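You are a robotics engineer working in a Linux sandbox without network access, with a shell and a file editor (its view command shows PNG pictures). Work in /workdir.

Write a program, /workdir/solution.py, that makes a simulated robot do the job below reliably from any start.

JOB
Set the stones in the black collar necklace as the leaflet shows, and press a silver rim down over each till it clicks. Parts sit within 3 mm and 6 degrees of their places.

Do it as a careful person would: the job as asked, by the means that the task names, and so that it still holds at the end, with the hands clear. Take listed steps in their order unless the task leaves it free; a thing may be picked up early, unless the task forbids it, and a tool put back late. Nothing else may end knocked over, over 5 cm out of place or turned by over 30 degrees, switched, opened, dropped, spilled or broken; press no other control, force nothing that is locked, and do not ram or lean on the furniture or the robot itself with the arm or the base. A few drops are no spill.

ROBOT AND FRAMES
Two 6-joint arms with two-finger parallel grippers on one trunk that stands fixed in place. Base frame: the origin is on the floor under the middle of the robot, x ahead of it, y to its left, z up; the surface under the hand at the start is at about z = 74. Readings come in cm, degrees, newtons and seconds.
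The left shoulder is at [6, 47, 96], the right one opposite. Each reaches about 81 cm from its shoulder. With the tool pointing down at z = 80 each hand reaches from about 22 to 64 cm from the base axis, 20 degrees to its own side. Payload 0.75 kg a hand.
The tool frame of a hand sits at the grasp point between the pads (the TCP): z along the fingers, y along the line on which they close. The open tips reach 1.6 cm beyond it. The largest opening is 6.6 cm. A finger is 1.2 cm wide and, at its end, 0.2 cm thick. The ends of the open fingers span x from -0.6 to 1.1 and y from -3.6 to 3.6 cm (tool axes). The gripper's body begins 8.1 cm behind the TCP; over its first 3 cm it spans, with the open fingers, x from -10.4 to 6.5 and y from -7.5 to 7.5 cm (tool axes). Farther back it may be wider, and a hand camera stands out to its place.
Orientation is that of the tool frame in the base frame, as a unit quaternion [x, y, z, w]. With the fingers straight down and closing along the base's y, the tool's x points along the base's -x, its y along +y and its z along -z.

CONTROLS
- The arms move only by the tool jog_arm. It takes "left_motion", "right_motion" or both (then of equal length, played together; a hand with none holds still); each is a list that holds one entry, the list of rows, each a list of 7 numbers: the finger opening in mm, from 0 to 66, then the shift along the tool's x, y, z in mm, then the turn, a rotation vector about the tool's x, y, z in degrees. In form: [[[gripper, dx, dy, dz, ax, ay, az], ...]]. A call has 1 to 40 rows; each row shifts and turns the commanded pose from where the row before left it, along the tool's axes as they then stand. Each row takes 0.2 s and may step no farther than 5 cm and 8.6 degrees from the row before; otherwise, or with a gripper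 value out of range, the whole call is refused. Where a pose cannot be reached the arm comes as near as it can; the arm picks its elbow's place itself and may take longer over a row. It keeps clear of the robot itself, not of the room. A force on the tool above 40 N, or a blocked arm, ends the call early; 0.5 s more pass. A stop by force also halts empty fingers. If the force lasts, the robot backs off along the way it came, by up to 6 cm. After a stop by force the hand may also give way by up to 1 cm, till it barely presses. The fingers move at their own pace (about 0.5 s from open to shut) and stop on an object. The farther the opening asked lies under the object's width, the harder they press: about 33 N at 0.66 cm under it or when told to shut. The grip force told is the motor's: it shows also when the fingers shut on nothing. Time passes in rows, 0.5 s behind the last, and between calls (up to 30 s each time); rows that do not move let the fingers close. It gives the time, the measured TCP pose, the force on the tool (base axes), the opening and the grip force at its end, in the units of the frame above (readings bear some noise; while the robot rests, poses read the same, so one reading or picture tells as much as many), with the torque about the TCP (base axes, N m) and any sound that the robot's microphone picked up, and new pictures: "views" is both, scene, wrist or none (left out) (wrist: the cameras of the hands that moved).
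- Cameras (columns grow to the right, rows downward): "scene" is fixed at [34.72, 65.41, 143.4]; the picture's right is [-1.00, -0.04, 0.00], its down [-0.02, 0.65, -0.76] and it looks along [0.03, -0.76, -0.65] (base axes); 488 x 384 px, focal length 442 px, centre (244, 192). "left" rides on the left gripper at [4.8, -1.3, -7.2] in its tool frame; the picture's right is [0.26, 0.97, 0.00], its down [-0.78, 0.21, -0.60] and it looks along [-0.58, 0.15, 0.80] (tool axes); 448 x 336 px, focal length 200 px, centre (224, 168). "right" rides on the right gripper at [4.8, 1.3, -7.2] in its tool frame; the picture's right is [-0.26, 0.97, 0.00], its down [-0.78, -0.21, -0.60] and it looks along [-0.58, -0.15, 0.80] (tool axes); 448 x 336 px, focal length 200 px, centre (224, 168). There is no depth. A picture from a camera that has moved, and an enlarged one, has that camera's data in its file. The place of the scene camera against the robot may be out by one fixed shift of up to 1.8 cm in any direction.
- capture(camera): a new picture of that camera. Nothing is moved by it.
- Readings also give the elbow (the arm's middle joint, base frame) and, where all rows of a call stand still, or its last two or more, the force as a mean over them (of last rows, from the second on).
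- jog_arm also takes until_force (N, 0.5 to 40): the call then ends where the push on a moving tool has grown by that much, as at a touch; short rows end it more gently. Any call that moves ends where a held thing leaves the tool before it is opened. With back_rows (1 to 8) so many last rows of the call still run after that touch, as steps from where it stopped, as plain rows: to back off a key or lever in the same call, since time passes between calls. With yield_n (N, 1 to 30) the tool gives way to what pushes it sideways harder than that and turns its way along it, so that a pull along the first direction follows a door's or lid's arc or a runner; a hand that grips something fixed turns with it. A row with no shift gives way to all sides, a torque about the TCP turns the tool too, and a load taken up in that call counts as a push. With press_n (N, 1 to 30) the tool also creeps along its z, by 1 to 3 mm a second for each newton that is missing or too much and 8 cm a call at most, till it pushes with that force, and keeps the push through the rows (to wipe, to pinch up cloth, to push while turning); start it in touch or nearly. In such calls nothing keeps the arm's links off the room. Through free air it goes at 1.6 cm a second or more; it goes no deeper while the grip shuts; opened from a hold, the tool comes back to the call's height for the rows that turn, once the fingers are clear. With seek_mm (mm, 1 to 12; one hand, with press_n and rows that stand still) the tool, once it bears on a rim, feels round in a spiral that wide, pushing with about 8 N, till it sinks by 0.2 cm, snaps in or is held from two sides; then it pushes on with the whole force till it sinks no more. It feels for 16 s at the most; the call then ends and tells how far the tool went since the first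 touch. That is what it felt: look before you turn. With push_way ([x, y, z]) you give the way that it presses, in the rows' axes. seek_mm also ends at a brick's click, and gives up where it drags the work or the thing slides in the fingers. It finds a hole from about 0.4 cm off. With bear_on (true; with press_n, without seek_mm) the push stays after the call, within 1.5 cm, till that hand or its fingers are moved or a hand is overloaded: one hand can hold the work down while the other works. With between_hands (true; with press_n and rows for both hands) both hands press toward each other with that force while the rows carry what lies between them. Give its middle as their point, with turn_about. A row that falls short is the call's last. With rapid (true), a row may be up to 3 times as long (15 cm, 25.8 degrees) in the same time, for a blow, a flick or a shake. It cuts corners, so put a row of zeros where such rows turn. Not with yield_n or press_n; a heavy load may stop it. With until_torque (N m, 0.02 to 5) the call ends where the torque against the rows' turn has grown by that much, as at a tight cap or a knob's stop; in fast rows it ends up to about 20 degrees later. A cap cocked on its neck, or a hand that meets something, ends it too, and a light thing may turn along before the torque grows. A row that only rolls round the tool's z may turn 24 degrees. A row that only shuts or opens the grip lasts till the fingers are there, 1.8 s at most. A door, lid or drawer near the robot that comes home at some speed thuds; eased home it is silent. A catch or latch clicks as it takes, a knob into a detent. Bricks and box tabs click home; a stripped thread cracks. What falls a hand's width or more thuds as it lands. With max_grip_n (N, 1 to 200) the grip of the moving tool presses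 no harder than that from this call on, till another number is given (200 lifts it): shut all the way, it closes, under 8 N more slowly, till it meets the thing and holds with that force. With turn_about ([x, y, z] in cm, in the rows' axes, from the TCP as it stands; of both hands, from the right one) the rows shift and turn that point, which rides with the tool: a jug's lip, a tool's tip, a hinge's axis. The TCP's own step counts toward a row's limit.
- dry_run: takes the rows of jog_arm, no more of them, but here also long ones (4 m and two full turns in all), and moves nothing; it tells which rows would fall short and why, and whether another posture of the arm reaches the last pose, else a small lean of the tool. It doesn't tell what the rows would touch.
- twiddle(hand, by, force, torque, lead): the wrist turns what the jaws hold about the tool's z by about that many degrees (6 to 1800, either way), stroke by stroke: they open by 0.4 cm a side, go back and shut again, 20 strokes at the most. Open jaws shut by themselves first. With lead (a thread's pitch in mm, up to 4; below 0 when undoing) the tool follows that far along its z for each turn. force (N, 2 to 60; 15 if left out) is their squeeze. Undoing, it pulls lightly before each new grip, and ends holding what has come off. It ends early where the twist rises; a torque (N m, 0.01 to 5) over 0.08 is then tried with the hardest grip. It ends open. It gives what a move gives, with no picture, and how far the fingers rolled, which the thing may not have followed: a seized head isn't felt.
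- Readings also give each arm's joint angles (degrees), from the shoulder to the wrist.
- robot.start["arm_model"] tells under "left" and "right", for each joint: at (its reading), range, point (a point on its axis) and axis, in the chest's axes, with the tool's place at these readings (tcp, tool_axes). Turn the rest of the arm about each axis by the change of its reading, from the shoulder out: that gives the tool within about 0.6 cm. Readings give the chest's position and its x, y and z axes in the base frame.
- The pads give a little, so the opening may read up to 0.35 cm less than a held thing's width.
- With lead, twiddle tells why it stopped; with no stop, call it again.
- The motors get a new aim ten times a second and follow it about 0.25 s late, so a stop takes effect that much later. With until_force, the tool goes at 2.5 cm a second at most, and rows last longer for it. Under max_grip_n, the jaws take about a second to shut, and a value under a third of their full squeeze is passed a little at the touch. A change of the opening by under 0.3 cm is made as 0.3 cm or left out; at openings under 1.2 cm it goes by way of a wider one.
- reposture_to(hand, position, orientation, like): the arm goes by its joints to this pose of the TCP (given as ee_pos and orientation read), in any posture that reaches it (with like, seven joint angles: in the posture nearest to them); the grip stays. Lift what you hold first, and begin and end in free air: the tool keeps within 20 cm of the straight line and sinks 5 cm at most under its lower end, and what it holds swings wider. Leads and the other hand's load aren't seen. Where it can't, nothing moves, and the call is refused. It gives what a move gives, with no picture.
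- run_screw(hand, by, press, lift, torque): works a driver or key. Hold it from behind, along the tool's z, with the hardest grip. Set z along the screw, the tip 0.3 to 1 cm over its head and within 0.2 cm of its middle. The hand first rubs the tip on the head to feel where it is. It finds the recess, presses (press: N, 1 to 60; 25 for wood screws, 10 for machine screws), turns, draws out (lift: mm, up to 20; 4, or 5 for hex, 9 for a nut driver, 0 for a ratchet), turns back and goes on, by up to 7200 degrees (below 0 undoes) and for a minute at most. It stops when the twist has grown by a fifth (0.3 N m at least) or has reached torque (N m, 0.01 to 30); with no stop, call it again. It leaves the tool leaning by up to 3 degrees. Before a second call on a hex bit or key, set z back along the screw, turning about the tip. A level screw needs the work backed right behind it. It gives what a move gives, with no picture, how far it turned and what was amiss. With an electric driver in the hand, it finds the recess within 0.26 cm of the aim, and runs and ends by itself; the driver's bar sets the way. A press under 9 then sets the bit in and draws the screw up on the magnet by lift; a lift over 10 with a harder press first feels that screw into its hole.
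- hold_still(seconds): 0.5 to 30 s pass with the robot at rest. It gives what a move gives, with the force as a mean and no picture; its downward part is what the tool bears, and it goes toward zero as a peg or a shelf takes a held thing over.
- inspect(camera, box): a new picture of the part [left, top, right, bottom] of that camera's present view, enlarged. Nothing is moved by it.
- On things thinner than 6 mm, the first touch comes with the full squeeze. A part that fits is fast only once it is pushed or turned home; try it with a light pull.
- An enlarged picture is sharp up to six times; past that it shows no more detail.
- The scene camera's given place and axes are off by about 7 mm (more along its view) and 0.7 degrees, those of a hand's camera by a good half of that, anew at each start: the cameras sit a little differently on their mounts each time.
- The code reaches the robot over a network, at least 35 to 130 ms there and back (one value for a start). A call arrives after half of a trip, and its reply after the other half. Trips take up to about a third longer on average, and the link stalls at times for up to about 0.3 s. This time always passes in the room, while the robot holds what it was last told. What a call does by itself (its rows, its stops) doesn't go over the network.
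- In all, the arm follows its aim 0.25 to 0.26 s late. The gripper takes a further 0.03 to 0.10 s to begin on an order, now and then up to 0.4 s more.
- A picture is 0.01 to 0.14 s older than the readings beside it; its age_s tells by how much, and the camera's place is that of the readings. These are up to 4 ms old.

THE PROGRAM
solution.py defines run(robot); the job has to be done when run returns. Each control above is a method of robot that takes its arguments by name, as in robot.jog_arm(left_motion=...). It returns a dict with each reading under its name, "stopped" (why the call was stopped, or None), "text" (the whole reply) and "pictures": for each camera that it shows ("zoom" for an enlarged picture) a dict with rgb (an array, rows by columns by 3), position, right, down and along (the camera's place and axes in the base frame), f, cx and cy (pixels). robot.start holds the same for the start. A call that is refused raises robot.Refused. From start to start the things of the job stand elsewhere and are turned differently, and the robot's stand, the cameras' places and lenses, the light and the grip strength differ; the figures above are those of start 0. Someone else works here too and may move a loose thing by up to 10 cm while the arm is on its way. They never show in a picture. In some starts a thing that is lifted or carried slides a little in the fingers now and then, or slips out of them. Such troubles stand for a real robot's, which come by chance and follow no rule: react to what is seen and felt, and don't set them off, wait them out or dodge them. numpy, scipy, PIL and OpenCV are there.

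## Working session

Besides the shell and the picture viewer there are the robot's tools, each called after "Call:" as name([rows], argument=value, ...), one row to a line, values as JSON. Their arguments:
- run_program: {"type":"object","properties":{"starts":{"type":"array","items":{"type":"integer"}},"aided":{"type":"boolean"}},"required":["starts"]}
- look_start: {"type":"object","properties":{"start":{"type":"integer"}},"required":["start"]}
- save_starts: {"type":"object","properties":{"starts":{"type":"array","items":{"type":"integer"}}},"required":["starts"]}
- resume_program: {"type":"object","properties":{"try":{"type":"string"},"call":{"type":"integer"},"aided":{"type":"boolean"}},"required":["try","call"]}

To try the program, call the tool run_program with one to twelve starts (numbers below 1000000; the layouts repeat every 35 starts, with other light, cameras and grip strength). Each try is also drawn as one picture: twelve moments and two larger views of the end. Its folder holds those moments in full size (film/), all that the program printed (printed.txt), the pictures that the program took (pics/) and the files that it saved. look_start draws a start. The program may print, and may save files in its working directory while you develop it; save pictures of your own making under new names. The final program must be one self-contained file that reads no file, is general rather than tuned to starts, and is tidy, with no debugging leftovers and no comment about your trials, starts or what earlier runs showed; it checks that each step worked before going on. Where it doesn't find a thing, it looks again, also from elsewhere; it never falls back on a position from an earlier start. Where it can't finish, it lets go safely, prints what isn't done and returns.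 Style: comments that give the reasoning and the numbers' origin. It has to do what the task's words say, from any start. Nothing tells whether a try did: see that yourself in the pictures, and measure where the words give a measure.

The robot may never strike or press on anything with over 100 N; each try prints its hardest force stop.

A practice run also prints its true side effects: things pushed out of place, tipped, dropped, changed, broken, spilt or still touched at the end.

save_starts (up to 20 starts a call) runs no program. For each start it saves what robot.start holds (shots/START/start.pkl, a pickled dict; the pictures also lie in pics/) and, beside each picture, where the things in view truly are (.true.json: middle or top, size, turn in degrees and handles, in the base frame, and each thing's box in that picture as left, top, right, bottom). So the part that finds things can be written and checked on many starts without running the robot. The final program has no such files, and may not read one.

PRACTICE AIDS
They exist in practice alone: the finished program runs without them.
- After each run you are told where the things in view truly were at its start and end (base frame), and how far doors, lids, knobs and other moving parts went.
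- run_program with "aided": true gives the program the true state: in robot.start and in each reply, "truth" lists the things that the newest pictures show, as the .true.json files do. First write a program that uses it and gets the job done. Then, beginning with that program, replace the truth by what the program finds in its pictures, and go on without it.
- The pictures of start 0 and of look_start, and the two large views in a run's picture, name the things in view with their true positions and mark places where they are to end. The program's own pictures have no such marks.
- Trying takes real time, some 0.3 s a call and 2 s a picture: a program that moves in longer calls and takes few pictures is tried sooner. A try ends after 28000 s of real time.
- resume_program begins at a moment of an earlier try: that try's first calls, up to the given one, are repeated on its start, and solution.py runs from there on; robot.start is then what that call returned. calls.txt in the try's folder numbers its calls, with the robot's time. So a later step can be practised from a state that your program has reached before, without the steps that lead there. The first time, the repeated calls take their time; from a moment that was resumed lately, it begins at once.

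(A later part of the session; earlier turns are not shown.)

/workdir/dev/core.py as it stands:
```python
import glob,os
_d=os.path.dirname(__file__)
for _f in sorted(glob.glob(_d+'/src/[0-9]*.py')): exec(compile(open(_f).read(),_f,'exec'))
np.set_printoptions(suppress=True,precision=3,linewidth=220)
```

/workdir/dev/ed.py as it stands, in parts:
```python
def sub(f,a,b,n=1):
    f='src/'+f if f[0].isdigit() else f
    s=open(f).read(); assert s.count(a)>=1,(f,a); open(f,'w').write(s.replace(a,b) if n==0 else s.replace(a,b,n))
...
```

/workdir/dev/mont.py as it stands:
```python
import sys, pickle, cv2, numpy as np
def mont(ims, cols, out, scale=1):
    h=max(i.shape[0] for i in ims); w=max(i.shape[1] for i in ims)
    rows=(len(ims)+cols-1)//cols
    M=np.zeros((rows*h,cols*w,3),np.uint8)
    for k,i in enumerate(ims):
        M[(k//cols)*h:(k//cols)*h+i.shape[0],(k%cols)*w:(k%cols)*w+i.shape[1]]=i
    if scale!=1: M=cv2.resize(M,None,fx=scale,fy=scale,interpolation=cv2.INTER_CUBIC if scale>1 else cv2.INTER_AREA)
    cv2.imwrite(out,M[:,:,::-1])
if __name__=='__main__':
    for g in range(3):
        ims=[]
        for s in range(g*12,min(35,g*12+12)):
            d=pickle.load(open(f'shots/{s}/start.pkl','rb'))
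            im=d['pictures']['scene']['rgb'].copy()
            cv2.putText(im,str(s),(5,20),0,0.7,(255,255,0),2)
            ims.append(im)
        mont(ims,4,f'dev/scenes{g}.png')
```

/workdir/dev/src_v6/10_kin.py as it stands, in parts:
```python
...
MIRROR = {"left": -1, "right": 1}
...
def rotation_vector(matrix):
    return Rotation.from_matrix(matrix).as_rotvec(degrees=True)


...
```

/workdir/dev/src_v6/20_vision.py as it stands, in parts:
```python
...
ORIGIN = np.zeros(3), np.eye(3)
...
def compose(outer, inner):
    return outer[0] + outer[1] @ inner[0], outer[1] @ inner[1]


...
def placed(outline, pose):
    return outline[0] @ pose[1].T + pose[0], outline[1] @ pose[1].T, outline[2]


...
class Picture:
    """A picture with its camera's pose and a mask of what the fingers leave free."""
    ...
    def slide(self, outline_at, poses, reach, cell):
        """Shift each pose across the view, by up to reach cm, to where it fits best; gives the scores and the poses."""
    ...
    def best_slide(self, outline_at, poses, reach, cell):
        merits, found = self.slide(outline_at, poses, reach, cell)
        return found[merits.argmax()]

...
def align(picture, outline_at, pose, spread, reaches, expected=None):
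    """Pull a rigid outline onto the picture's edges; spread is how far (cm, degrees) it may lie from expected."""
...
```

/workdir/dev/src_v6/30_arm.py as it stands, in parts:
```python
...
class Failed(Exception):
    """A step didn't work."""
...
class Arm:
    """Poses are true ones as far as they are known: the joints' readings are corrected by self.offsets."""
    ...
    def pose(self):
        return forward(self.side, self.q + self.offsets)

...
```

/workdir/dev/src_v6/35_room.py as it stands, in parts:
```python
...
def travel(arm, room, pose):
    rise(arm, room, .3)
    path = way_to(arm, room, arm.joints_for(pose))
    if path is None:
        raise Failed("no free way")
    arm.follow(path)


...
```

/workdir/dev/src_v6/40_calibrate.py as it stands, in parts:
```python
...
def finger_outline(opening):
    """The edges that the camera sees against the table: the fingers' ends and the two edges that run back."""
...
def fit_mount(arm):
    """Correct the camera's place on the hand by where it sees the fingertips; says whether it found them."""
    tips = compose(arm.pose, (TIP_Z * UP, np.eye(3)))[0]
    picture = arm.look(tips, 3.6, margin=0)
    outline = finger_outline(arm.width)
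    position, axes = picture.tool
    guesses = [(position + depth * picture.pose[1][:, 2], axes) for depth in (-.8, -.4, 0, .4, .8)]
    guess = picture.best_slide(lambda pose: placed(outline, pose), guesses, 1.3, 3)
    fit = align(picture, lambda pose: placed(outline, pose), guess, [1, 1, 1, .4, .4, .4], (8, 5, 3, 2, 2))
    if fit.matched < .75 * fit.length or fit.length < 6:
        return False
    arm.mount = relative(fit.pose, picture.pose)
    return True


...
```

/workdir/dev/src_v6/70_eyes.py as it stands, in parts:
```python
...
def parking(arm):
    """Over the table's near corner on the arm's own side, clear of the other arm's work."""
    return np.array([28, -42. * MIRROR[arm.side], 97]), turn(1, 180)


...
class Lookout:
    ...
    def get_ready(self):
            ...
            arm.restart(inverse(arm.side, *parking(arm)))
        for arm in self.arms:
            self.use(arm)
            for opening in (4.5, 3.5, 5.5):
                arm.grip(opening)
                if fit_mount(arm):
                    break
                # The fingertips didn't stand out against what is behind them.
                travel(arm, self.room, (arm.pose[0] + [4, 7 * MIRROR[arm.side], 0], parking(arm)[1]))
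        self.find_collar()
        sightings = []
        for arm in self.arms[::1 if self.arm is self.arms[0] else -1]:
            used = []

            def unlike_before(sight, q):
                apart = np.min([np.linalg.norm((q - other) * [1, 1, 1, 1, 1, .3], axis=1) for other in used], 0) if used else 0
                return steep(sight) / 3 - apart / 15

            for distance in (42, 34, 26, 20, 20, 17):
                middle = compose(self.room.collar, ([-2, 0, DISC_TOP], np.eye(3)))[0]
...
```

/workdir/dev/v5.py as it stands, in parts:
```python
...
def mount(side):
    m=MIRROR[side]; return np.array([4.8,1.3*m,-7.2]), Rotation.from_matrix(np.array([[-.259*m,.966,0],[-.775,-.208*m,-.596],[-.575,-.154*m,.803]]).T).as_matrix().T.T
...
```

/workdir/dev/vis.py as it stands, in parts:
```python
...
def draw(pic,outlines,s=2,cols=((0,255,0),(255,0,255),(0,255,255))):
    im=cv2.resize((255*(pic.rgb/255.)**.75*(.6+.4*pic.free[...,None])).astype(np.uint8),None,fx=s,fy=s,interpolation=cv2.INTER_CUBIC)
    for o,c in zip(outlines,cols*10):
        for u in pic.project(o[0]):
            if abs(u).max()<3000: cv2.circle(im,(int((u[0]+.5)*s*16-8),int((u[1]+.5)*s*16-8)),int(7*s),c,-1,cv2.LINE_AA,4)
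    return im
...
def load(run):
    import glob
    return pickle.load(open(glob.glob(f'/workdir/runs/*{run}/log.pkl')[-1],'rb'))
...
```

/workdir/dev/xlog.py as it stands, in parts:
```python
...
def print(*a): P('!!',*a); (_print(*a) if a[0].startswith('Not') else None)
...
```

```bash
cd /workdir/dev; cat > s8.py <<'E'
from vis import *
import glob,json,io
np.set_printoptions(suppress=True,precision=2,linewidth=200)
class R: pass
def states(d):
    class Up(pickle.Unpickler):
        def persistent_load(self,n): return None
    S=pickle.load(open(d+'/states.pkl','rb')); return Up(io.BytesIO(S[min(S)])).load()
for d in sorted(glob.glob('../runs/02[789]_*')+glob.glob('../runs/03[59]_*')):
    n=d.split('start')[1]
    try: st=pickle.load(open(f'../shots/{n}/start.pkl','rb')); S=states(d)
    except Exception as e: continue
    r=R(); r.start=st; out=[]
    for i,side in enumerate(MIRROR):
        a=Arm(r,side); m=S['arms'][i]['mount']; out+=[a.mount[0],m[0]-a.mount[0]]
    print(n.rjust(4),*out)
E
python3 s8.py
```

```text
  10 [ 4.76 -1.39 -7.2 ] [ 0.5   0.25 -0.81] [ 4.79  1.35 -7.21] [ 0.03 -0.53  0.22]
  12 [ 4.7  -1.17 -7.22] [ 0.67  0.04 -0.43] [ 4.91  1.35 -7.19] [-0.41 -0.32 -0.03]
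  13 [ 4.75 -1.44 -7.22] [-0.26  0.45  0.62] [ 4.76  1.37 -7.21] [-0.36  0.01 -0.01]
  15 [ 5.   -1.37 -7.25] [-0.56  0.35  0.29] [ 4.73  1.2  -7.18] [ 0.58  0.06 -0.35]
   2 [ 4.97 -1.34 -7.21] [-0.43  0.3  -0.15] [ 4.75  1.23 -7.2 ] [ 0.49 -0.28 -0.87]
  31 [ 4.83 -1.45 -7.25] [-0.59  0.16  0.24] [ 4.74  1.35 -7.17] [-0.36 -0.22  0.11]
  11 [ 4.73 -1.23 -7.21] [-0.05 -0.05 -0.02] [ 4.89  1.35 -7.2 ] [-0.62 -0.13  0.65]
  14 [ 4.99 -1.3  -7.24] [-0.29  0.43  0.09] [ 4.8   1.2  -7.19] [ 0.02  0.2  -0.08]
  18 [ 4.71 -1.2  -7.24] [-0.24 -0.26 -0.18] [ 4.91  1.32 -7.19] [ 0.09 -0.35 -0.29]
  19 [ 4.98 -1.14 -7.23] [-0.01 -0.12 -0.22] [ 4.89  1.19 -7.18] [ 0.24 -0.11  0.26]
  20 [ 4.73 -1.41 -7.22] [-0.21  0.41  0.28] [ 4.77  1.35 -7.16] [-0.32 -0.27  0.19]
  22 [ 4.78 -1.45 -7.23] [-0.21  0.81 -0.13] [ 4.73  1.36 -7.22] [-0.18  0.1   0.09]
  23 [ 4.91 -1.43 -7.21] [-0.42 -0.16  0.49] [ 4.7   1.26 -7.17] [-0.02 -0.16  0.54]
   4 [ 5.   -1.38 -7.2 ] [-0.32  0.19 -0.11] [ 4.72  1.22 -7.19] [-0.12  0.14  0.45]
   5 [ 4.71 -1.32 -7.22] [-0.2   0.27  0.14] [ 4.84  1.36 -7.18] [ 0.35  0.2  -0.09]
   6 [ 4.95 -1.17 -7.23] [-0.02  0.02  0.08] [ 4.83  1.15 -7.17] [0.35 0.21 0.09]
   8 [ 4.8  -1.11 -7.23] [-0.02  0.04  0.68] [ 4.97  1.27 -7.22] [-0.1  -0.12  0.19]
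   9 [ 4.74 -1.28 -7.21] [-0.03 -0.36  0.17] [ 4.9   1.36 -7.23] [-0.16  0.04 -0.27]
  62 [ 4.93 -1.37 -7.23] [-0.34  0.3   1.21] [ 4.74  1.25 -7.2 ] [-0.21 -0.26  0.03]
 100 [ 4.78 -1.41 -7.22] [ 0.15  0.07 -0.24] [ 4.8   1.36 -7.21] [ 0.04 -0.21  0.28]
 101 [ 4.83 -1.41 -7.22] [ 0.18 -0.44  0.25] [ 4.74  1.32 -7.2 ] [-0.58 -0.24  0.31]
 102 [ 4.89 -1.15 -7.22] [0. 0. 0.] [ 4.9   1.19 -7.2 ] [-0.28  0.25  0.12]
 103 [ 4.78 -1.39 -7.24] [-0.    0.37  0.15] [ 4.78  1.37 -7.19] [ 0.24 -0.46 -0.3 ]
 104 [ 4.77 -1.45 -7.23] [-0.18  0.45 -0.25] [ 4.72  1.34 -7.2 ] [-0.19  0.02 -0.25]
 105 [ 4.97 -1.37 -7.23] [-0.43  0.23 -0.04] [ 4.69  1.23 -7.15] [ 0.97  0.51 -0.66]
 106 [ 4.96 -1.19 -7.22] [-0.21 -0.33  0.24] [ 4.88  1.17 -7.17] [-0.31 -0.24  0.  ]
 107 [ 4.94 -1.14 -7.21] [ 0.05 -0.52  0.12] [ 4.87  1.15 -7.19] [-0.08 -0.39  0.68]
 108 [ 4.81 -1.11 -7.22] [-0.11  0.33  0.28] [ 4.94  1.28 -7.17] [-0.95 -0.23  0.24]
 109 [ 4.71 -1.2  -7.21] [ 0.48 -0.49 -0.41] [ 4.7   1.29 -6.85] [ 0.69 -0.02 -1.15]
```

```bash
cd /workdir/dev; cat > s9.py <<'E'
from vis import *
import glob,json
from mont import mont
np.set_printoptions(suppress=True,precision=2,linewidth=200)
def cases(d):
    out=[]
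    for f in sorted(glob.glob(d+'/pics/0[01]*_zoom.json'))[:4]:
        c=json.load(open(f)); c['rgb']=cv2.imread(f[:-4]+'png')[...,::-1]; out.append(c)
    return out
class R: pass
r=R(); r.start=pickle.load(open('../shots/102/start.pkl','rb')); a=Arm(r,'left'); ims=[]
for c,w in zip(cases('../runs/039_start102'),(4.5,3.5,5.5)):
    pic=Picture(c,compose(ORIGIN,a.mount)); o=finger_outline(w); position,axes=ORIGIN
    for depths,reach in(((-.8,-.4,0,.4,.8),1.3),(np.arange(-2,2.1,.25),2.2)):
        g=[(position+d*pic.pose[1][:,2],axes) for d in depths]
        m,found=pic.slide(lambda p: placed(o,p),g,reach,3); guess=found[m.argmax()]
        fit=align(pic,lambda p: placed(o,p),guess,[1,1,1,.4,.4,.4],(8,5,3,2,2))
        print(w,m,guess[0],fit.pose[0],pic.pose[1].T@fit.pose[0],rotation_vector(fit.pose[1]),'%.2f/%.1f'%(fit.matched/fit.length,fit.length))
        ims.append(draw(pic,[placed(o,fit.pose),o],1))
mont(ims,2,'m.png',1)
E
python3 s9.py
```

```text
4.5 [3.44 2.93 2.51 2.25 2.14] [ 0.74  0.12 -0.49] [ 0.79  0.13 -0.66] [ 0.33 -0.19 -0.96] [ 0.23 -0.32 -0.68] 0.64/8.0
4.5 [3.63 4.13 5.22 3.61 3.43 2.83 2.61 2.62 2.13 2.05 1.87 1.85 1.83 1.58 1.4  1.33 1.31] [ 0.96  0.13 -1.2 ] [ 1.    0.19 -1.31] [ 0.44  0.04 -1.6 ] [ 0.14 -0.19  0.08] 0.89/7.7
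3.5 [3.3  2.67 2.28 2.08 1.76] [ 0.7   0.13 -0.52] [ 0.81  0.16 -0.74] [ 0.37 -0.15 -1.04] [ 0.28 -0.35 -0.7 ] 0.64/8.1
3.5 [3.53 4.07 4.54 3.56 2.96 2.72 2.32 2.12 1.94 1.87 1.72 1.64 1.37 1.42 1.37 1.27 1.27] [ 0.93  0.14 -1.23] [ 1.    0.18 -1.3 ] [ 0.44  0.04 -1.6 ] [ 0.03 -0.17 -0.01] 0.91/7.9
5.5 [2.79 2.48 2.1  1.88 1.86] [ 0.73  0.07 -0.49] [ 0.77  0.09 -0.59] [ 0.28 -0.23 -0.91] [ 0.17 -0.23 -0.68] 0.51/7.6
5.5 [2.8  3.4  4.76 3.14 2.7  2.53 2.05 2.01 1.79 1.65 1.64 1.61 1.59 1.5  1.66 1.55 1.44] [ 0.93  0.14 -1.23] [ 1.    0.19 -1.29] [ 0.44  0.04 -1.58] [0.04 0.03 0.11] 0.92/7.0
```

View /workdir/dev/m.png

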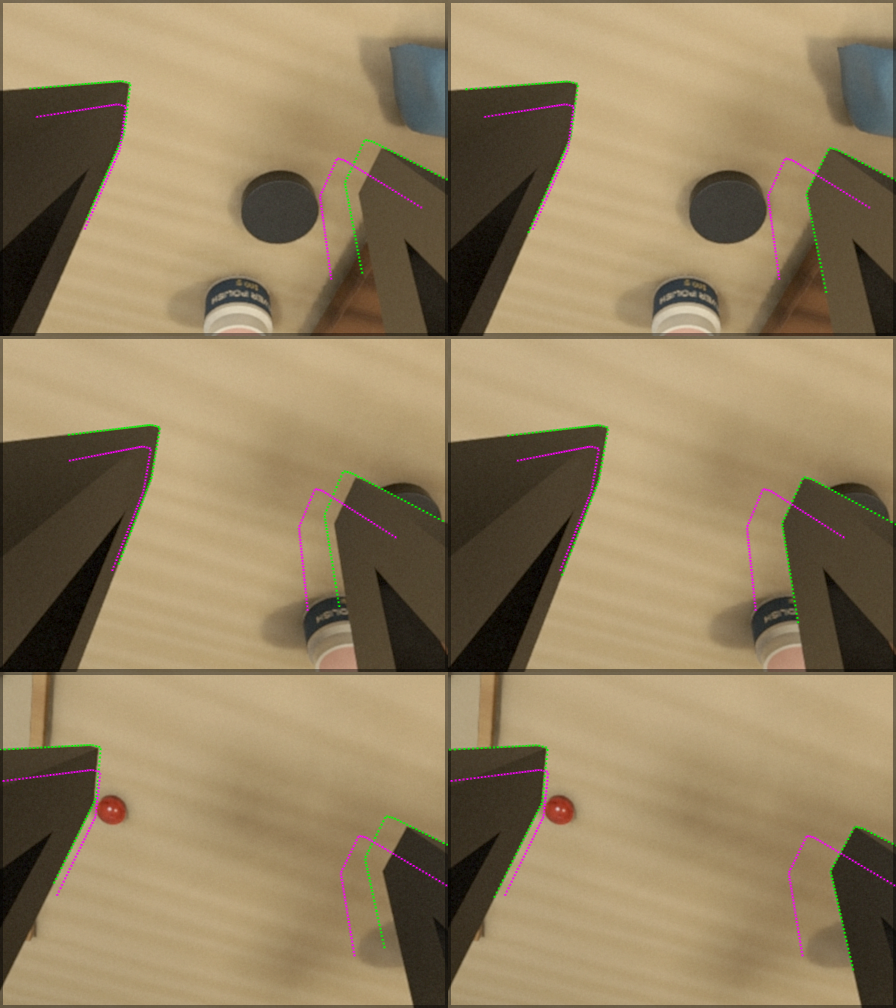

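```bash
cd /workdir/dev; cat > /tmp/e2.py <<'E'
import sys; sys.path.insert(0,'/workdir/dev')
from ed import *
F='src/40_calibrate.py'
sub(F,"""    guesses = [(position + depth * picture.pose[1][:, 2], axes) for depth in (-.8, -.4, 0, .4, .8)]
    guess = picture.best_slide(lambda pose: placed(outline, pose), guesses, 1.3, 3)
""","""    # The told place is out by about 0.4 cm across the view and by more along it; this covers five times that.
    guesses = [(position + depth * picture.pose[1][:, 2], axes) for depth in np.arange(-3, 3.1, .2)]
    guess = picture.best_slide(lambda pose: placed(outline, pose), guesses, 2, 3)
""")
F='src/70_eyes.py'
sub(F,"""                travel(arm, self.room, (arm.pose[0] + [4, 7 * MIRROR[arm.side], 0], parking(arm)[1]))
""","""                travel(arm, self.room, (arm.pose[0] + [4, 7 * MIRROR[arm.side], 0], parking(arm)[1]))
            else:
                raise Failed(f"the {arm.side} camera doesn't find its fingertips")
""")
E
python3 /tmp/e2.py; cat > s10.py <<'E'
from vis import *
import glob,json,io,time
np.set_printoptions(suppress=True,precision=2,linewidth=200)
class R: pass
def states(d):
    class Up(pickle.Unpickler):
        def persistent_load(self,n): return None
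    S=pickle.load(open(d+'/states.pkl','rb')); return Up(io.BytesIO(S[min(S)])).load()
res=[]
for d in sorted(glob.glob('../runs/02[789]_*')+glob.glob('../runs/03[59]_*')):
    n=d.split('start')[1]
    try: st=pickle.load(open(f'../shots/{n}/start.pkl','rb')); S=states(d)
    except Exception as e: continue
    r=R(); r.start=st; a=Arm(r,'left'); f=sorted(glob.glob(d+'/pics/0*_zoom.json'))[0]
    c=json.load(open(f)); c['rgb']=cv2.imread(f[:-4]+'png')[...,::-1]
    def look(*x,**k):
        p=Picture(c,compose(a.pose,a.mount)); p.tool=a.pose; return p
    a.look=look; a.width=4.5; t=time.time(); ok=fit_mount(a)
    res.append((n,ok,round(float(np.linalg.norm(a.mount[0]-S['arms'][0]['mount'][0])),2)))
print(res,time.time()-t)
E
python3 s10.py; grep -n -E "small red|!!|LAY|laid|HOLD|survey" ../runs/039_start104/out.txt | cut -c1-165 | head -40
```

```text
[('10', True, 0.0), ('12', True, 0.03), ('13', True, 0.0), ('15', True, 0.0), ('2', True, 0.0), ('31', True, 0.0), ('11', True, 0.02), ('14', True, 0.0), ('18', True, 0.0), ('19', True, 0.03), ('20', True, 0.0), ('22', True, 0.02), ('23', True, 0.0), ('4', True, 0.02), ('5', True, 0.02), ('6', True, 0.0), ('8', True, 0.03), ('9', True, 0.0), ('62', True, 0.03), ('100', True, 0.02), ('101', True, 0.0), ('102', True, 1.67), ('103', True, 0.05), ('104', True, 0.03), ('105', True, 0.02), ('106', True, 0.0), ('107', True, 0.0), ('108', True, 0.02), ('109', True, 0.03)] 0.09495878219604492
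2: 175 survey [57.47  4.62 74.87] 46 smred 39,25 T1 m6; smred 32,23 T178 m6; tiblu 45,11 T3 m5; lapur 44,35 T4 m7; metea 53,37 T2 m6; smrim 33,-2 T6 m11; metea 50,-7
58: 313   recognised small red stone T0 lead 9.1
59: 313 examined True True small red stone [32.2 23.3 74.4] T0 <small [31.7, 23.5, 74.6] T0>
60: 313 PLAN small red stone [32.2 23.3 74.4] T0 cup -51.45 left cost 2.9 slant 33 lean 33 pad [-0.   0.   1.4] open 3.1
62: 318 !! Trying again: the small red stone isn't where it was.
65: 327   recognised small red stone T0 lead 9.6
66: 327 examined True True small red stone [39.2 25.2 74.4] T0 <small [38.6, 25.3, 74.6] T0>
67: 327 PLAN small red stone [39.2 25.2 74.4] T0 cup 51.45 left cost 2.6 slant 27 lean 27 pad [-0.   0.   1.4] open 3.1
81: 358    colour 0.05 small red stone #75
82: 358   SITS True small red stone <small [52.1, 11.2, 76.1] T0>
84: 362 examined False False small red stone [32.2 23.3 74.4] T0 
86: 364 survey [32.17 23.33 74.37] 13 tiblu 45,11 T3 m5; smrim 33,-2 T6 m11; tiblu 48,-11 T4 m6; merim 41,-18 T35 m10; smgre 60,29 T3 m5; tirim 61,-9 T8 m9; smrim 51
87: 368 examined False False small red stone [23.9 28.3 74.4] T178 <small [23.3, 28.2, 74.6] T0>
89: 372 survey [23.87 28.25 74.37] 13 tiblu 45,11 T3 m5; smrim 33,-2 T6 m11; tiblu 48,-11 T4 m6; merim 41,-18 T35 m10; smgre 60,29 T3 m5; tirim 61,-9 T8 m9; smrim 51
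90: 376 examined False False small red stone [23.8 28.3 74.3] T5 <small [23.3, 28.2, 74.6] T0>
92: 381 survey [23.81 28.29 74.33] 13 tiblu 45,11 T3 m5; smrim 33,-2 T6 m11; tiblu 48,-11 T4 m6; merim 41,-18 T35 m10; smgre 60,29 T3 m5; tirim 61,-9 T8 m9; smrim 51
93: 385 examined False False small red stone [23.8 28.3 74.3] T6 <small [23.3, 28.2, 74.6] T0>
95: 390 survey [23.8  28.28 74.34] 13 tiblu 45,11 T3 m5; smrim 33,-2 T6 m11; tiblu 48,-11 T4 m6; merim 41,-18 T35 m10; smgre 60,29 T3 m5; tirim 61,-9 T8 m9; smrim 51
96: 394 examined False False small red stone [23.8 28.3 74.3] T5 <small [23.3, 28.2, 74.6] T0>
98: 398 survey [23.77 28.27 74.33] 13 tiblu 45,11 T3 m5; smrim 33,-2 T6 m11; tiblu 48,-11 T4 m6; merim 41,-18 T35 m10; smgre 60,29 T3 m5; tirim 61,-9 T8 m9; smrim 51
99: 403 examined False False small red stone [23.8 28.3 74.3] T6 <small [23.3, 28.2, 74.6] T0>
101: 407 survey [23.81 28.32 74.35] 13 tiblu 45,11 T3 m5; smrim 33,-2 T6 m11; tiblu 48,-11 T4 m6; merim 41,-18 T35 m10; smgre 60,29 T3 m5; tirim 61,-9 T8 m9; smrim 5
102: 411 examined False False small red stone [23.8 28.3 74.3] T5 <small [23.3, 28.2, 74.6] T0>
104: 416 survey [23.8  28.28 74.34] 13 tiblu 45,11 T3 m5; smrim 33,-2 T6 m11; tiblu 48,-11 T4 m6; merim 41,-18 T35 m10; smgre 60,29 T3 m5; tirim 61,-9 T8 m9; smrim 5
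105: 420 examined False False small red stone [23.8 28.3 74.3] T5 <small [23.3, 28.2, 74.6] T0>
107: 425 survey [23.81 28.3  74.34] 13 tiblu 45,11 T3 m5; smrim 33,-2 T6 m11; tiblu 48,-11 T4 m6; merim 41,-18 T35 m10; smgre 60,29 T3 m5; tirim 61,-9 T8 m9; smrim 5
108: 429 examined False False small red stone [23.8 28.3 74.3] T5 <small [23.3, 28.2, 74.6] T0>
110: 433 survey [23.78 28.3  74.33] 13 tiblu 45,11 T3 m5; smrim 33,-2 T6 m11; tiblu 48,-11 T4 m6; merim 41,-18 T35 m10; smgre 60,29 T3 m5; tirim 61,-9 T8 m9; smrim 5
111: 438 examined False False small red stone [23.8 28.3 74.3] T5 <small [23.3, 28.2, 74.6] T0>
113: 442 survey [23.81 28.32 74.33] 13 tiblu 45,11 T3 m5; smrim 33,-2 T6 m11; tiblu 48,-11 T4 m6; merim 41,-18 T35 m10; smgre 60,29 T3 m5; tirim 61,-9 T8 m9; smrim 5
114: 446 examined False False small red stone [23.8 28.3 74.3] T5 <small [23.3, 28.2, 74.6] T0>
116: 451 survey [23.79 28.33 74.33] 13 tiblu 45,11 T3 m5; smrim 33,-2 T6 m11; tiblu 48,-11 T4 m6; merim 41,-18 T35 m10; smgre 60,29 T3 m5; tirim 61,-9 T8 m9; smrim 5
117: 455 examined False False small red stone [23.8 28.3 74.3] T6 <small [23.3, 28.2, 74.6] T0>
119: 460 survey [23.8  28.32 74.34] 13 tiblu 45,11 T3 m5; smrim 33,-2 T6 m11; tiblu 48,-11 T4 m6; merim 41,-18 T35 m10; smgre 60,29 T3 m5; tirim 61,-9 T8 m9; smrim 5
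120: 464 examined False False small red stone [23.8 28.3 74.3] T6 <small [23.3, 28.2, 74.6] T0>
122: 468 survey [23.8  28.29 74.33] 13 tiblu 45,11 T3 m5; smrim 33,-2 T6 m11; tiblu 48,-11 T4 m6; merim 41,-18 T35 m10; smgre 60,29 T3 m5; tirim 61,-9 T8 m9; smrim 5
123: 473 examined False False small red stone [23.8 28.3 74.3] T5 <small [23.3, 28.2, 74.6] T0>
125: 477 survey [23.82 28.3  74.32] 13 tiblu 45,11 T3 m5; smrim 33,-2 T6 m11; tiblu 48,-11 T4 m6; merim 41,-18 T35 m10; smgre 60,29 T3 m5; tirim 61,-9 T8 m9; smrim 5
126: 482 examined False False small red stone [23.8 28.3 74.3] T5 <small [23.3, 28.2, 74.6] T0>
128: 486 survey [23.8  28.33 74.32] 13 tiblu 45,11 T3 m5; smrim 33,-2 T6 m11; tiblu 48,-11 T4 m6; merim 41,-18 T35 m10; smgre 60,29 T3 m5; tirim 61,-9 T8 m9; smrim 5
```

```bash
cd /workdir/dev; grep -n -E "^ ?(368|372|376) " ../runs/039_start104/out.txt | cut -c1-80; awk '$2>=366 && $2<=377' ../runs/039_start104/calls.txt | tr '\n' ';'; python3 - <<'E'
import cv2,glob,numpy as np,json
calls=[l.split() for l in open('../runs/039_start104/calls.txt')]
ins=[c for c in calls if c[-1]=='inspect']; fs=sorted(glob.glob('../runs/039_start104/pics/*zoom*.png'),key=lambda f:int(f.split('/')[-1].split('_')[0]))
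print(len(ins),len(fs)); sel=[f for c,f in zip(ins,fs) if 366<=float(c[1])<=377]
for f in sel: print(f,json.load(open(f[:-3]+'json'))['position'])
cv2.imwrite('m.png',np.hstack([cv2.imread(f) for f in sel[:2]]+[cv2.resize(cv2.imread('../runs/039_start104/pics/000_scene.png'),(427,336))]))
E
```

```text
87: 368 examined False False small red stone [23.9 28.3 74.4] T178 <small [23.3,
88: 368 STEP call 228
89: 372 survey [23.87 28.25 74.37] 13 tiblu 45,11 T3 m5; smrim 33,-2 T6 m11; tib
90: 376 examined False False small red stone [23.8 28.3 74.3] T5 <small [23.3, 2
91: 376 STEP call 232
227 367.6 s jog_arm;228 367.7 s inspect;229 372.0 s jog_arm;230 372.1 s inspect;231 376.4 s jog_arm;232 376.4 s inspect;389 389
../runs/039_start104/pics/262_zoom.png [15.47, 27.5, 87.14]
../runs/039_start104/pics/265_zoom.png [29.36, 28.36, 107.15]
../runs/039_start104/pics/267_zoom.png [15.3, 27.41, 87.37]
```

View /workdir/dev/m.png

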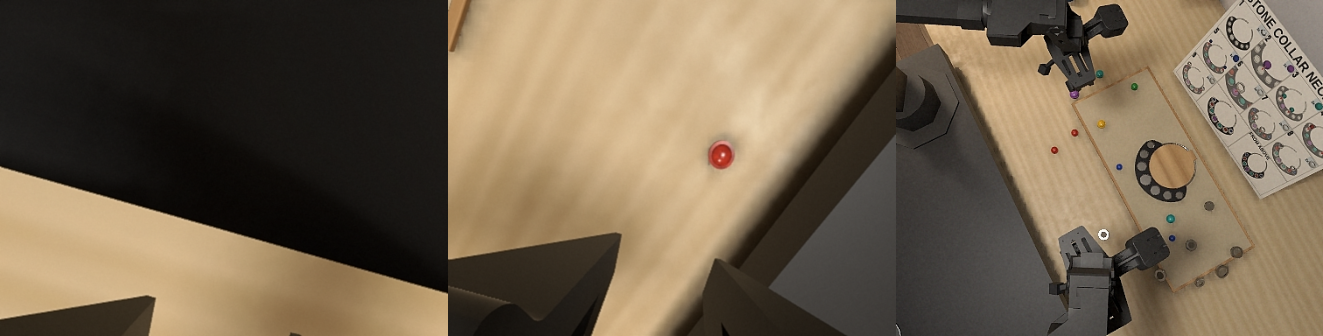

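```bash
cd /workdir/dev; wc -l src/*.py; cat src/00_head.py src/35_room.py
```

```text
     7 src/00_head.py
    83 src/10_kin.py
    14 src/15_shapes_hand.py
   218 src/20_vision.py
   121 src/25_shapes.py
   184 src/30_arm.py
   251 src/35_room.py
    66 src/40_calibrate.py
   243 src/50_find.py
   214 src/60_plan.py
   166 src/70_eyes.py
   265 src/80_hands.py
   225 src/90_main.py
  2057 total
import copy
from dataclasses import dataclass, field

import cv2
import numpy as np
from scipy.optimize import least_squares
from scipy.spatial.transform import Rotation
# ---------------------------------------------------------------- what stands where, and room for the hand
TABLE_GUESS = 74.                   # the table's height as the task gives it
STAND_FRONT, STAND_TOP = 18., 83.3  # the robot's own stand
CLUTTER = 52.   # from this far beside the collar on, jars and the like stand on the table, up to 10 cm tall
TALLEST = 2.4   # cm over the board: a large rim on its edge beside it, or any part lying on it, is no higher
COLLAR_RADIUS, BOARD_BACK = 10., BOARD_MIDDLE[0] + BOARD_HALF[0]


@dataclass(eq=False)
class Cup:
    size: int
    angle: float

    def pose(self, collar, z=CUP_FLOOR):
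        return compose(collar, (on_collar(self.angle, CUP_CIRCLE, z), np.eye(3)))


@dataclass(eq=False)
class Part:
    kind: Kind
    pose: tuple
    merit: float = 0        # of its fit in the survey; infinite once it has been seen from near
    examined: bool = False  # whether its kind and pose come from a close look
    cup: Cup = None         # once it lies in its cup, or on it
    fast: bool = False      # whether a rim has clicked
    tries: int = 0          # how often it has been gone for since it was last lifted
    sights: list = field(default_factory=list)   # the sight lines of close looks that left doubt
    stances: list = field(default_factory=list)  # the tool axes that it has been taken or pressed with where it lies

    @property
    def axis(self):
        return self.pose[1][:, 2]

    @property
    def middle(self):
        return self.pose[0] + self.axis * self.kind.height / 2

    @property
    def tilt(self):
        return angle_between(self.axis, UP)


def hand_points(opening):
    """Points on the fingers and on the low edges of the gripper's body, in the tool frame."""
    points = []
    for side in (1, -1):
        for back in (0, .3, .6, 1, 1.5, 2.2, 3.2, 4.5, 6):
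            inner_back, outer_back, inner_front, outer_front = finger_section(side, opening, back)
            points += [inner_back, inner_front, *np.linspace(outer_back, outer_front, 4)]
    rails = (-10.4, -9.6), (-10.4, -8.1), (-8.9, -8.1), (5, -8.1), (6.5, -8.1), (6.5, -9.6)
    points += [[x, y, z] for x, z in rails for y in np.linspace(-7.5, 7.5, 11)]
    return np.array(points + [[x, y, -16] for x in (-10.4, 9) for y in (-7.5, 7.5)])


# The corners of the open fingers' ends, of the body's front and of the body with the camera farther back.
CORNERS = np.array([[x, y, z] for xs, width, z in (((-.2, .9), 3.6, TIP_Z), ((-10.4, 6.5), 7.5, -8.1), ((-10.4, 9), 7.5, -16))
                    for x in xs for y in (width, -width)])
NO_LOAD = np.zeros((0, 3))


def above(across, up):
    """Distance to a thing that reaches down to the table, from the distances to its side and to its top."""
    return np.where((across > 0) & (up > 0), np.hypot(across, up), np.maximum(across, up))


class Room:
    def __init__(self, collar):
        self.collar = collar
        self.leaflet = BOARD_BACK + 1  # its foot, in the collar's frame: 2 to 6 cm behind the board
        self.parts = []
        self.load = NO_LOAD  # points round the part that is carried, in the tool frame
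        self.cups = [Cup(size, angle) for size, a in enumerate(CUP_ANGLES) for angle in sorted({a, -a})]

    @property
    def board_top(self):
        return self.collar[0][2]

    def local(self, points):
        return (points - self.collar[0]) @ self.collar[1]

    def beside_board(self, points):
        """Distance from the board's edge, below zero on the board."""
        return (abs(self.local(points)[..., :2] - BOARD_MIDDLE) - BOARD_HALF).max(-1)

    def off_board(self, point):
        """The way out over the board's nearest edge."""
        way = self.local(point)[:2] - BOARD_MIDDLE
        edge = np.argmax(abs(way) - BOARD_HALF)
        return np.sign(way[edge]) * self.collar[1][:, edge]

    def beside_collar(self, points):
        return np.linalg.norm(self.local(points)[..., :2], axis=-1) - COLLAR_RADIUS

    def ground(self, point):
        """The height of what a part lies on whose middle is there."""
        if self.beside_collar(point) < 0:
            return self.board_top + PLATE_TOP
        # Right at the board's edge, the middle's height helps to tell.
        return self.board_top - BOARD_THICK * (self.beside_board(point) + np.clip((self.board_top - point[2]) / 2, -.3, .3) > .4)

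    def cup_near(self, point, reach):
        """The cup whose axis passes within reach of the point, or None."""
        return next((cup for cup in self.cups if np.linalg.norm((cup.pose(self.collar)[0] - point)[:2]) < reach), None)

    def rimmed(self, cup):
        return any(part.cup is cup and not part.kind.hue for part in self.parts)

    def on_table(self, points):
        """Whether points lie on the table's free part, between the robot's stand and the leaflet."""
        x, y, _ = np.moveaxis(self.local(points), -1, 0)
        return (points[..., 0] > STAND_FRONT + 1) & (abs(y) < CLUTTER) & (x < BOARD_BACK + np.where(abs(y) < 24, 5.5, 10))

    def move_collar(self, seen):
        """The board is loose and creeps under a push; what lies on it goes along."""
        collar = np.r_[seen[0][:2], self.board_top], turn(2, rotation_vector(seen[1])[2])
        for part in self.parts:
            if self.beside_board(part.middle) < .4:
                part.pose = compose(collar, relative(self.collar, part.pose))
        self.collar = collar

    def furniture(self, points):
        """Distance from the stand, the clutter and the leaflet, which leans back by 28 degrees; a lamp hangs to its left."""
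        x, y, z = np.moveaxis(self.local(points), -1, 0)
        leaflet = self.leaflet + np.where(y < 25, .46 * (z + BOARD_THICK), 4) - x
        return np.min([leaflet, above(CLUTTER - abs(y), z - 10), above(points[..., 0] - STAND_FRONT, points[..., 2] - STAND_TOP) - 1], 0)

    def posts(self, without=()):
        """Everything on the table and the board as upright cylinders: x, y, top and radius."""
        posts = [(*self.collar[0] + DISC_TOP * UP, COLLAR_RADIUS)]
        posts += [(*cup.pose(self.collar, CUP_TOP)[0], STONE_RADII[cup.size] + CUP_WALL)
                  for cup in self.cups if cup not in without]
        for part in self.parts:
            if part in without or part.cup in without:
                continue
            kind = part.kind
            if part.cup and kind.hue:
                posts += [(*part.pose[0] + SHOULDER_HEIGHT * UP, kind.radius),
                          (*part.pose[0] + kind.height * UP, kind.radius - LEDGE - .1)]
            else:
                # Only a part that is home is known to the mm.
                hull = kind.hull(part.pose, 0 if part.cup else .25)
                posts.append((*part.middle[:2], hull[:, 2].max(), np.linalg.norm((hull - part.middle)[:, :2], axis=1).max()))
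        return np.array(posts)

    def gaps(self, points, posts):
        """Distance of points from the nearest of the posts and the furniture."""
        gaps = self.furniture(points)
        low = points[..., 2] < self.board_top + 5
        near = points[low]
        gap = above(np.linalg.norm(near[:, None, :2] - posts[:, :2], axis=2) - posts[:, 3], near[:, 2:] - posts[:, 2])
        gaps[low] = np.minimum(gaps[low], gap.min(1))
        return gaps

    def headroom(self, poses):
        """How far the open hand and its load stay from the furniture and above all that lies about."""
        points = poses[0][..., None, :] + np.vstack([CORNERS, self.load]) @ np.swapaxes(poses[1], -1, -2)
        return np.minimum(self.furniture(points), points[..., 2] - self.board_top - TALLEST).min(-1)


def strain(q):
    """How awkward a posture is; infinite where the arm can't take it or follows its aim badly."""
    _, shoulder, elbow, forearm, wrist, roll = np.moveaxis(q, -1, 0)
    with np.errstate(invalid="ignore"):
        # Nearly stretched, or with the wrist nearly straight, small steps of the hand need large ones of the joints.
        fine = (shoulder < 67) & (elbow > 34) & (elbow < 165) & (abs(forearm) < 100) & (wrist > 18) & (wrist < 120) \
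            & (abs(roll) < 168)
    cost = (np.maximum(60 - elbow, 0) / 11) ** 2 + (np.maximum(35 - wrist, 0) / 12) ** 2 + (forearm / 70) ** 2 \
        + (np.maximum(abs(roll) - 150, 0) / 20) ** 2 + (np.maximum(elbow - 140, 0) / 15) ** 2
    return np.where(fine, cost, np.inf)


def effort(q, other):
    """About the seconds that the arm takes between two postures."""
    return (abs(q - other) * [1.5, 1.5, 1.5, 1, 1, 1]).max(-1) / 40


def route(arm, room, start, goal):
    """Joint angles along a free way on which the TCP goes straight if it can, or None."""
    q = np.linspace(start, goal, 21)
    position, axes = forward(arm.side, q + arm.offsets)
    line = np.linspace(position[0], position[-1], 21)
    need = min(room.headroom((position[[0, -1]], axes[[0, -1]])).min() - .3, 1)
    # On the way the hand may be a cm lower than it is told, so a low way is arched.
    least = min(.25 * np.linalg.norm(line[-1, :2] - line[0, :2]), max(2.5 - need, 0))
    for share, arch in ((1, least), (1, 3), (.5, 3), (0, 3), (.5, 6), (0, 6), (0, 10), (1, 0), (0, 0)):
        way = position + share * (line - position) + arch * np.sin(np.linspace(0, np.pi, 21))[:, None] * UP
        path = arm.joints_for((way, axes)) if share or arch else q
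        with np.errstate(invalid="ignore"):
            smooth = abs(np.diff(path, axis=0)).max() < 25 and path[:, 2].min() > min(start[2], goal[2], 32) - 1 \
                and (path > Q_MIN + 2).all() and (path < Q_MAX - 2).all() and path[:, 4].min() > min(start[4], goal[4], 12) - 1
        if smooth and room.headroom((way, axes)).min() > need:
            # Rows of at most 3.5 cm and 7.5 degrees.
            turns = np.linalg.norm(rotation_vector(np.swapaxes(axes[:-1], 1, 2) @ axes[1:]), axis=1)
            rows = np.r_[0, np.cumsum(np.maximum(np.linalg.norm(np.diff(way, axis=0), axis=1) / 3.5, turns / 7.5) + 1e-6)]
            at = np.linspace(0, rows[-1], int(np.ceil(rows[-1])) + 1)[1:]
            return np.stack([np.interp(at, rows, column) for column in path.T], 1)
    return None


def drawn_in(q, share):
    """The posture on the way to one with the hand 20 cm up, well away from everything, and not swung round."""
    return q + share * (np.r_[q[0], 5, 105, q[3], 60, q[5]] - q)


def way_to(arm, room, goal):
    """A free way to these joint angles, or None; where there is no direct one, the arm swings round drawn in."""
    for share in (0, .3, .6, 1) if np.isfinite(goal).all() else ():
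        stops = [arm.q, drawn_in(arm.q, share), drawn_in(goal, share), goal] if share else [arm.q, goal]
        legs = [route(arm, room, a, b) for a, b in zip(stops, stops[1:])]
        if all(leg is not None for leg in legs):
            return np.vstack(legs)
    return None


def travel(arm, room, pose):
    rise(arm, room, .3)
    path = way_to(arm, room, arm.joints_for(pose))
    if path is None:
        raise Failed("no free way")
    arm.follow(path)


def rise(arm, room, clearance=1.):
    """Straight up till the hand is over all that lies about; at full stretch also a little toward the shoulder."""
    for _ in range(3):
        position, axes = arm.pose
        height = room.board_top + TALLEST + clearance - (position + np.vstack([CORNERS, room.load]) @ axes.T)[:, 2].min()
        if height < .4:
            return
        inward = unit((SHOULDER[arm.side] - position) * [1, 1, 0])
        for slant in (0, .2, .5, 1):
            path = arm.joints_for((position + np.outer([.3, .6, 1], (height + .3) * (UP + slant * inward)), axes))
            if np.isfinite(path).all() and (path[:, 2] > 25).all():
                arm.follow(path)
                break


# In the hand camera's picture, this ray (column 224, row 70) passes well over the fingertips.
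CLEAR_RAY = unit([0, -.49, 1])


def views(arm, room, point, distance):
    """Postures from which the camera sees a point at that distance: joints, sight lines and strain."""
    heading, lean = (grid.ravel() for grid in np.meshgrid(np.arange(0, 360, 12), np.arange(-54, 43, 6)))
    axes = tool_axes(heading, lean)
    sight = axes @ arm.mount[1] @ CLEAR_RAY
    position = point - distance * sight - axes @ arm.mount[0]
    q = arm.joints_for((position, axes))
    cost = np.where(room.headroom((position, axes)) > 1 + distance / 12, strain(q), np.inf)
    good = np.isfinite(cost)
    return q[good], sight[good], cost[good]
```

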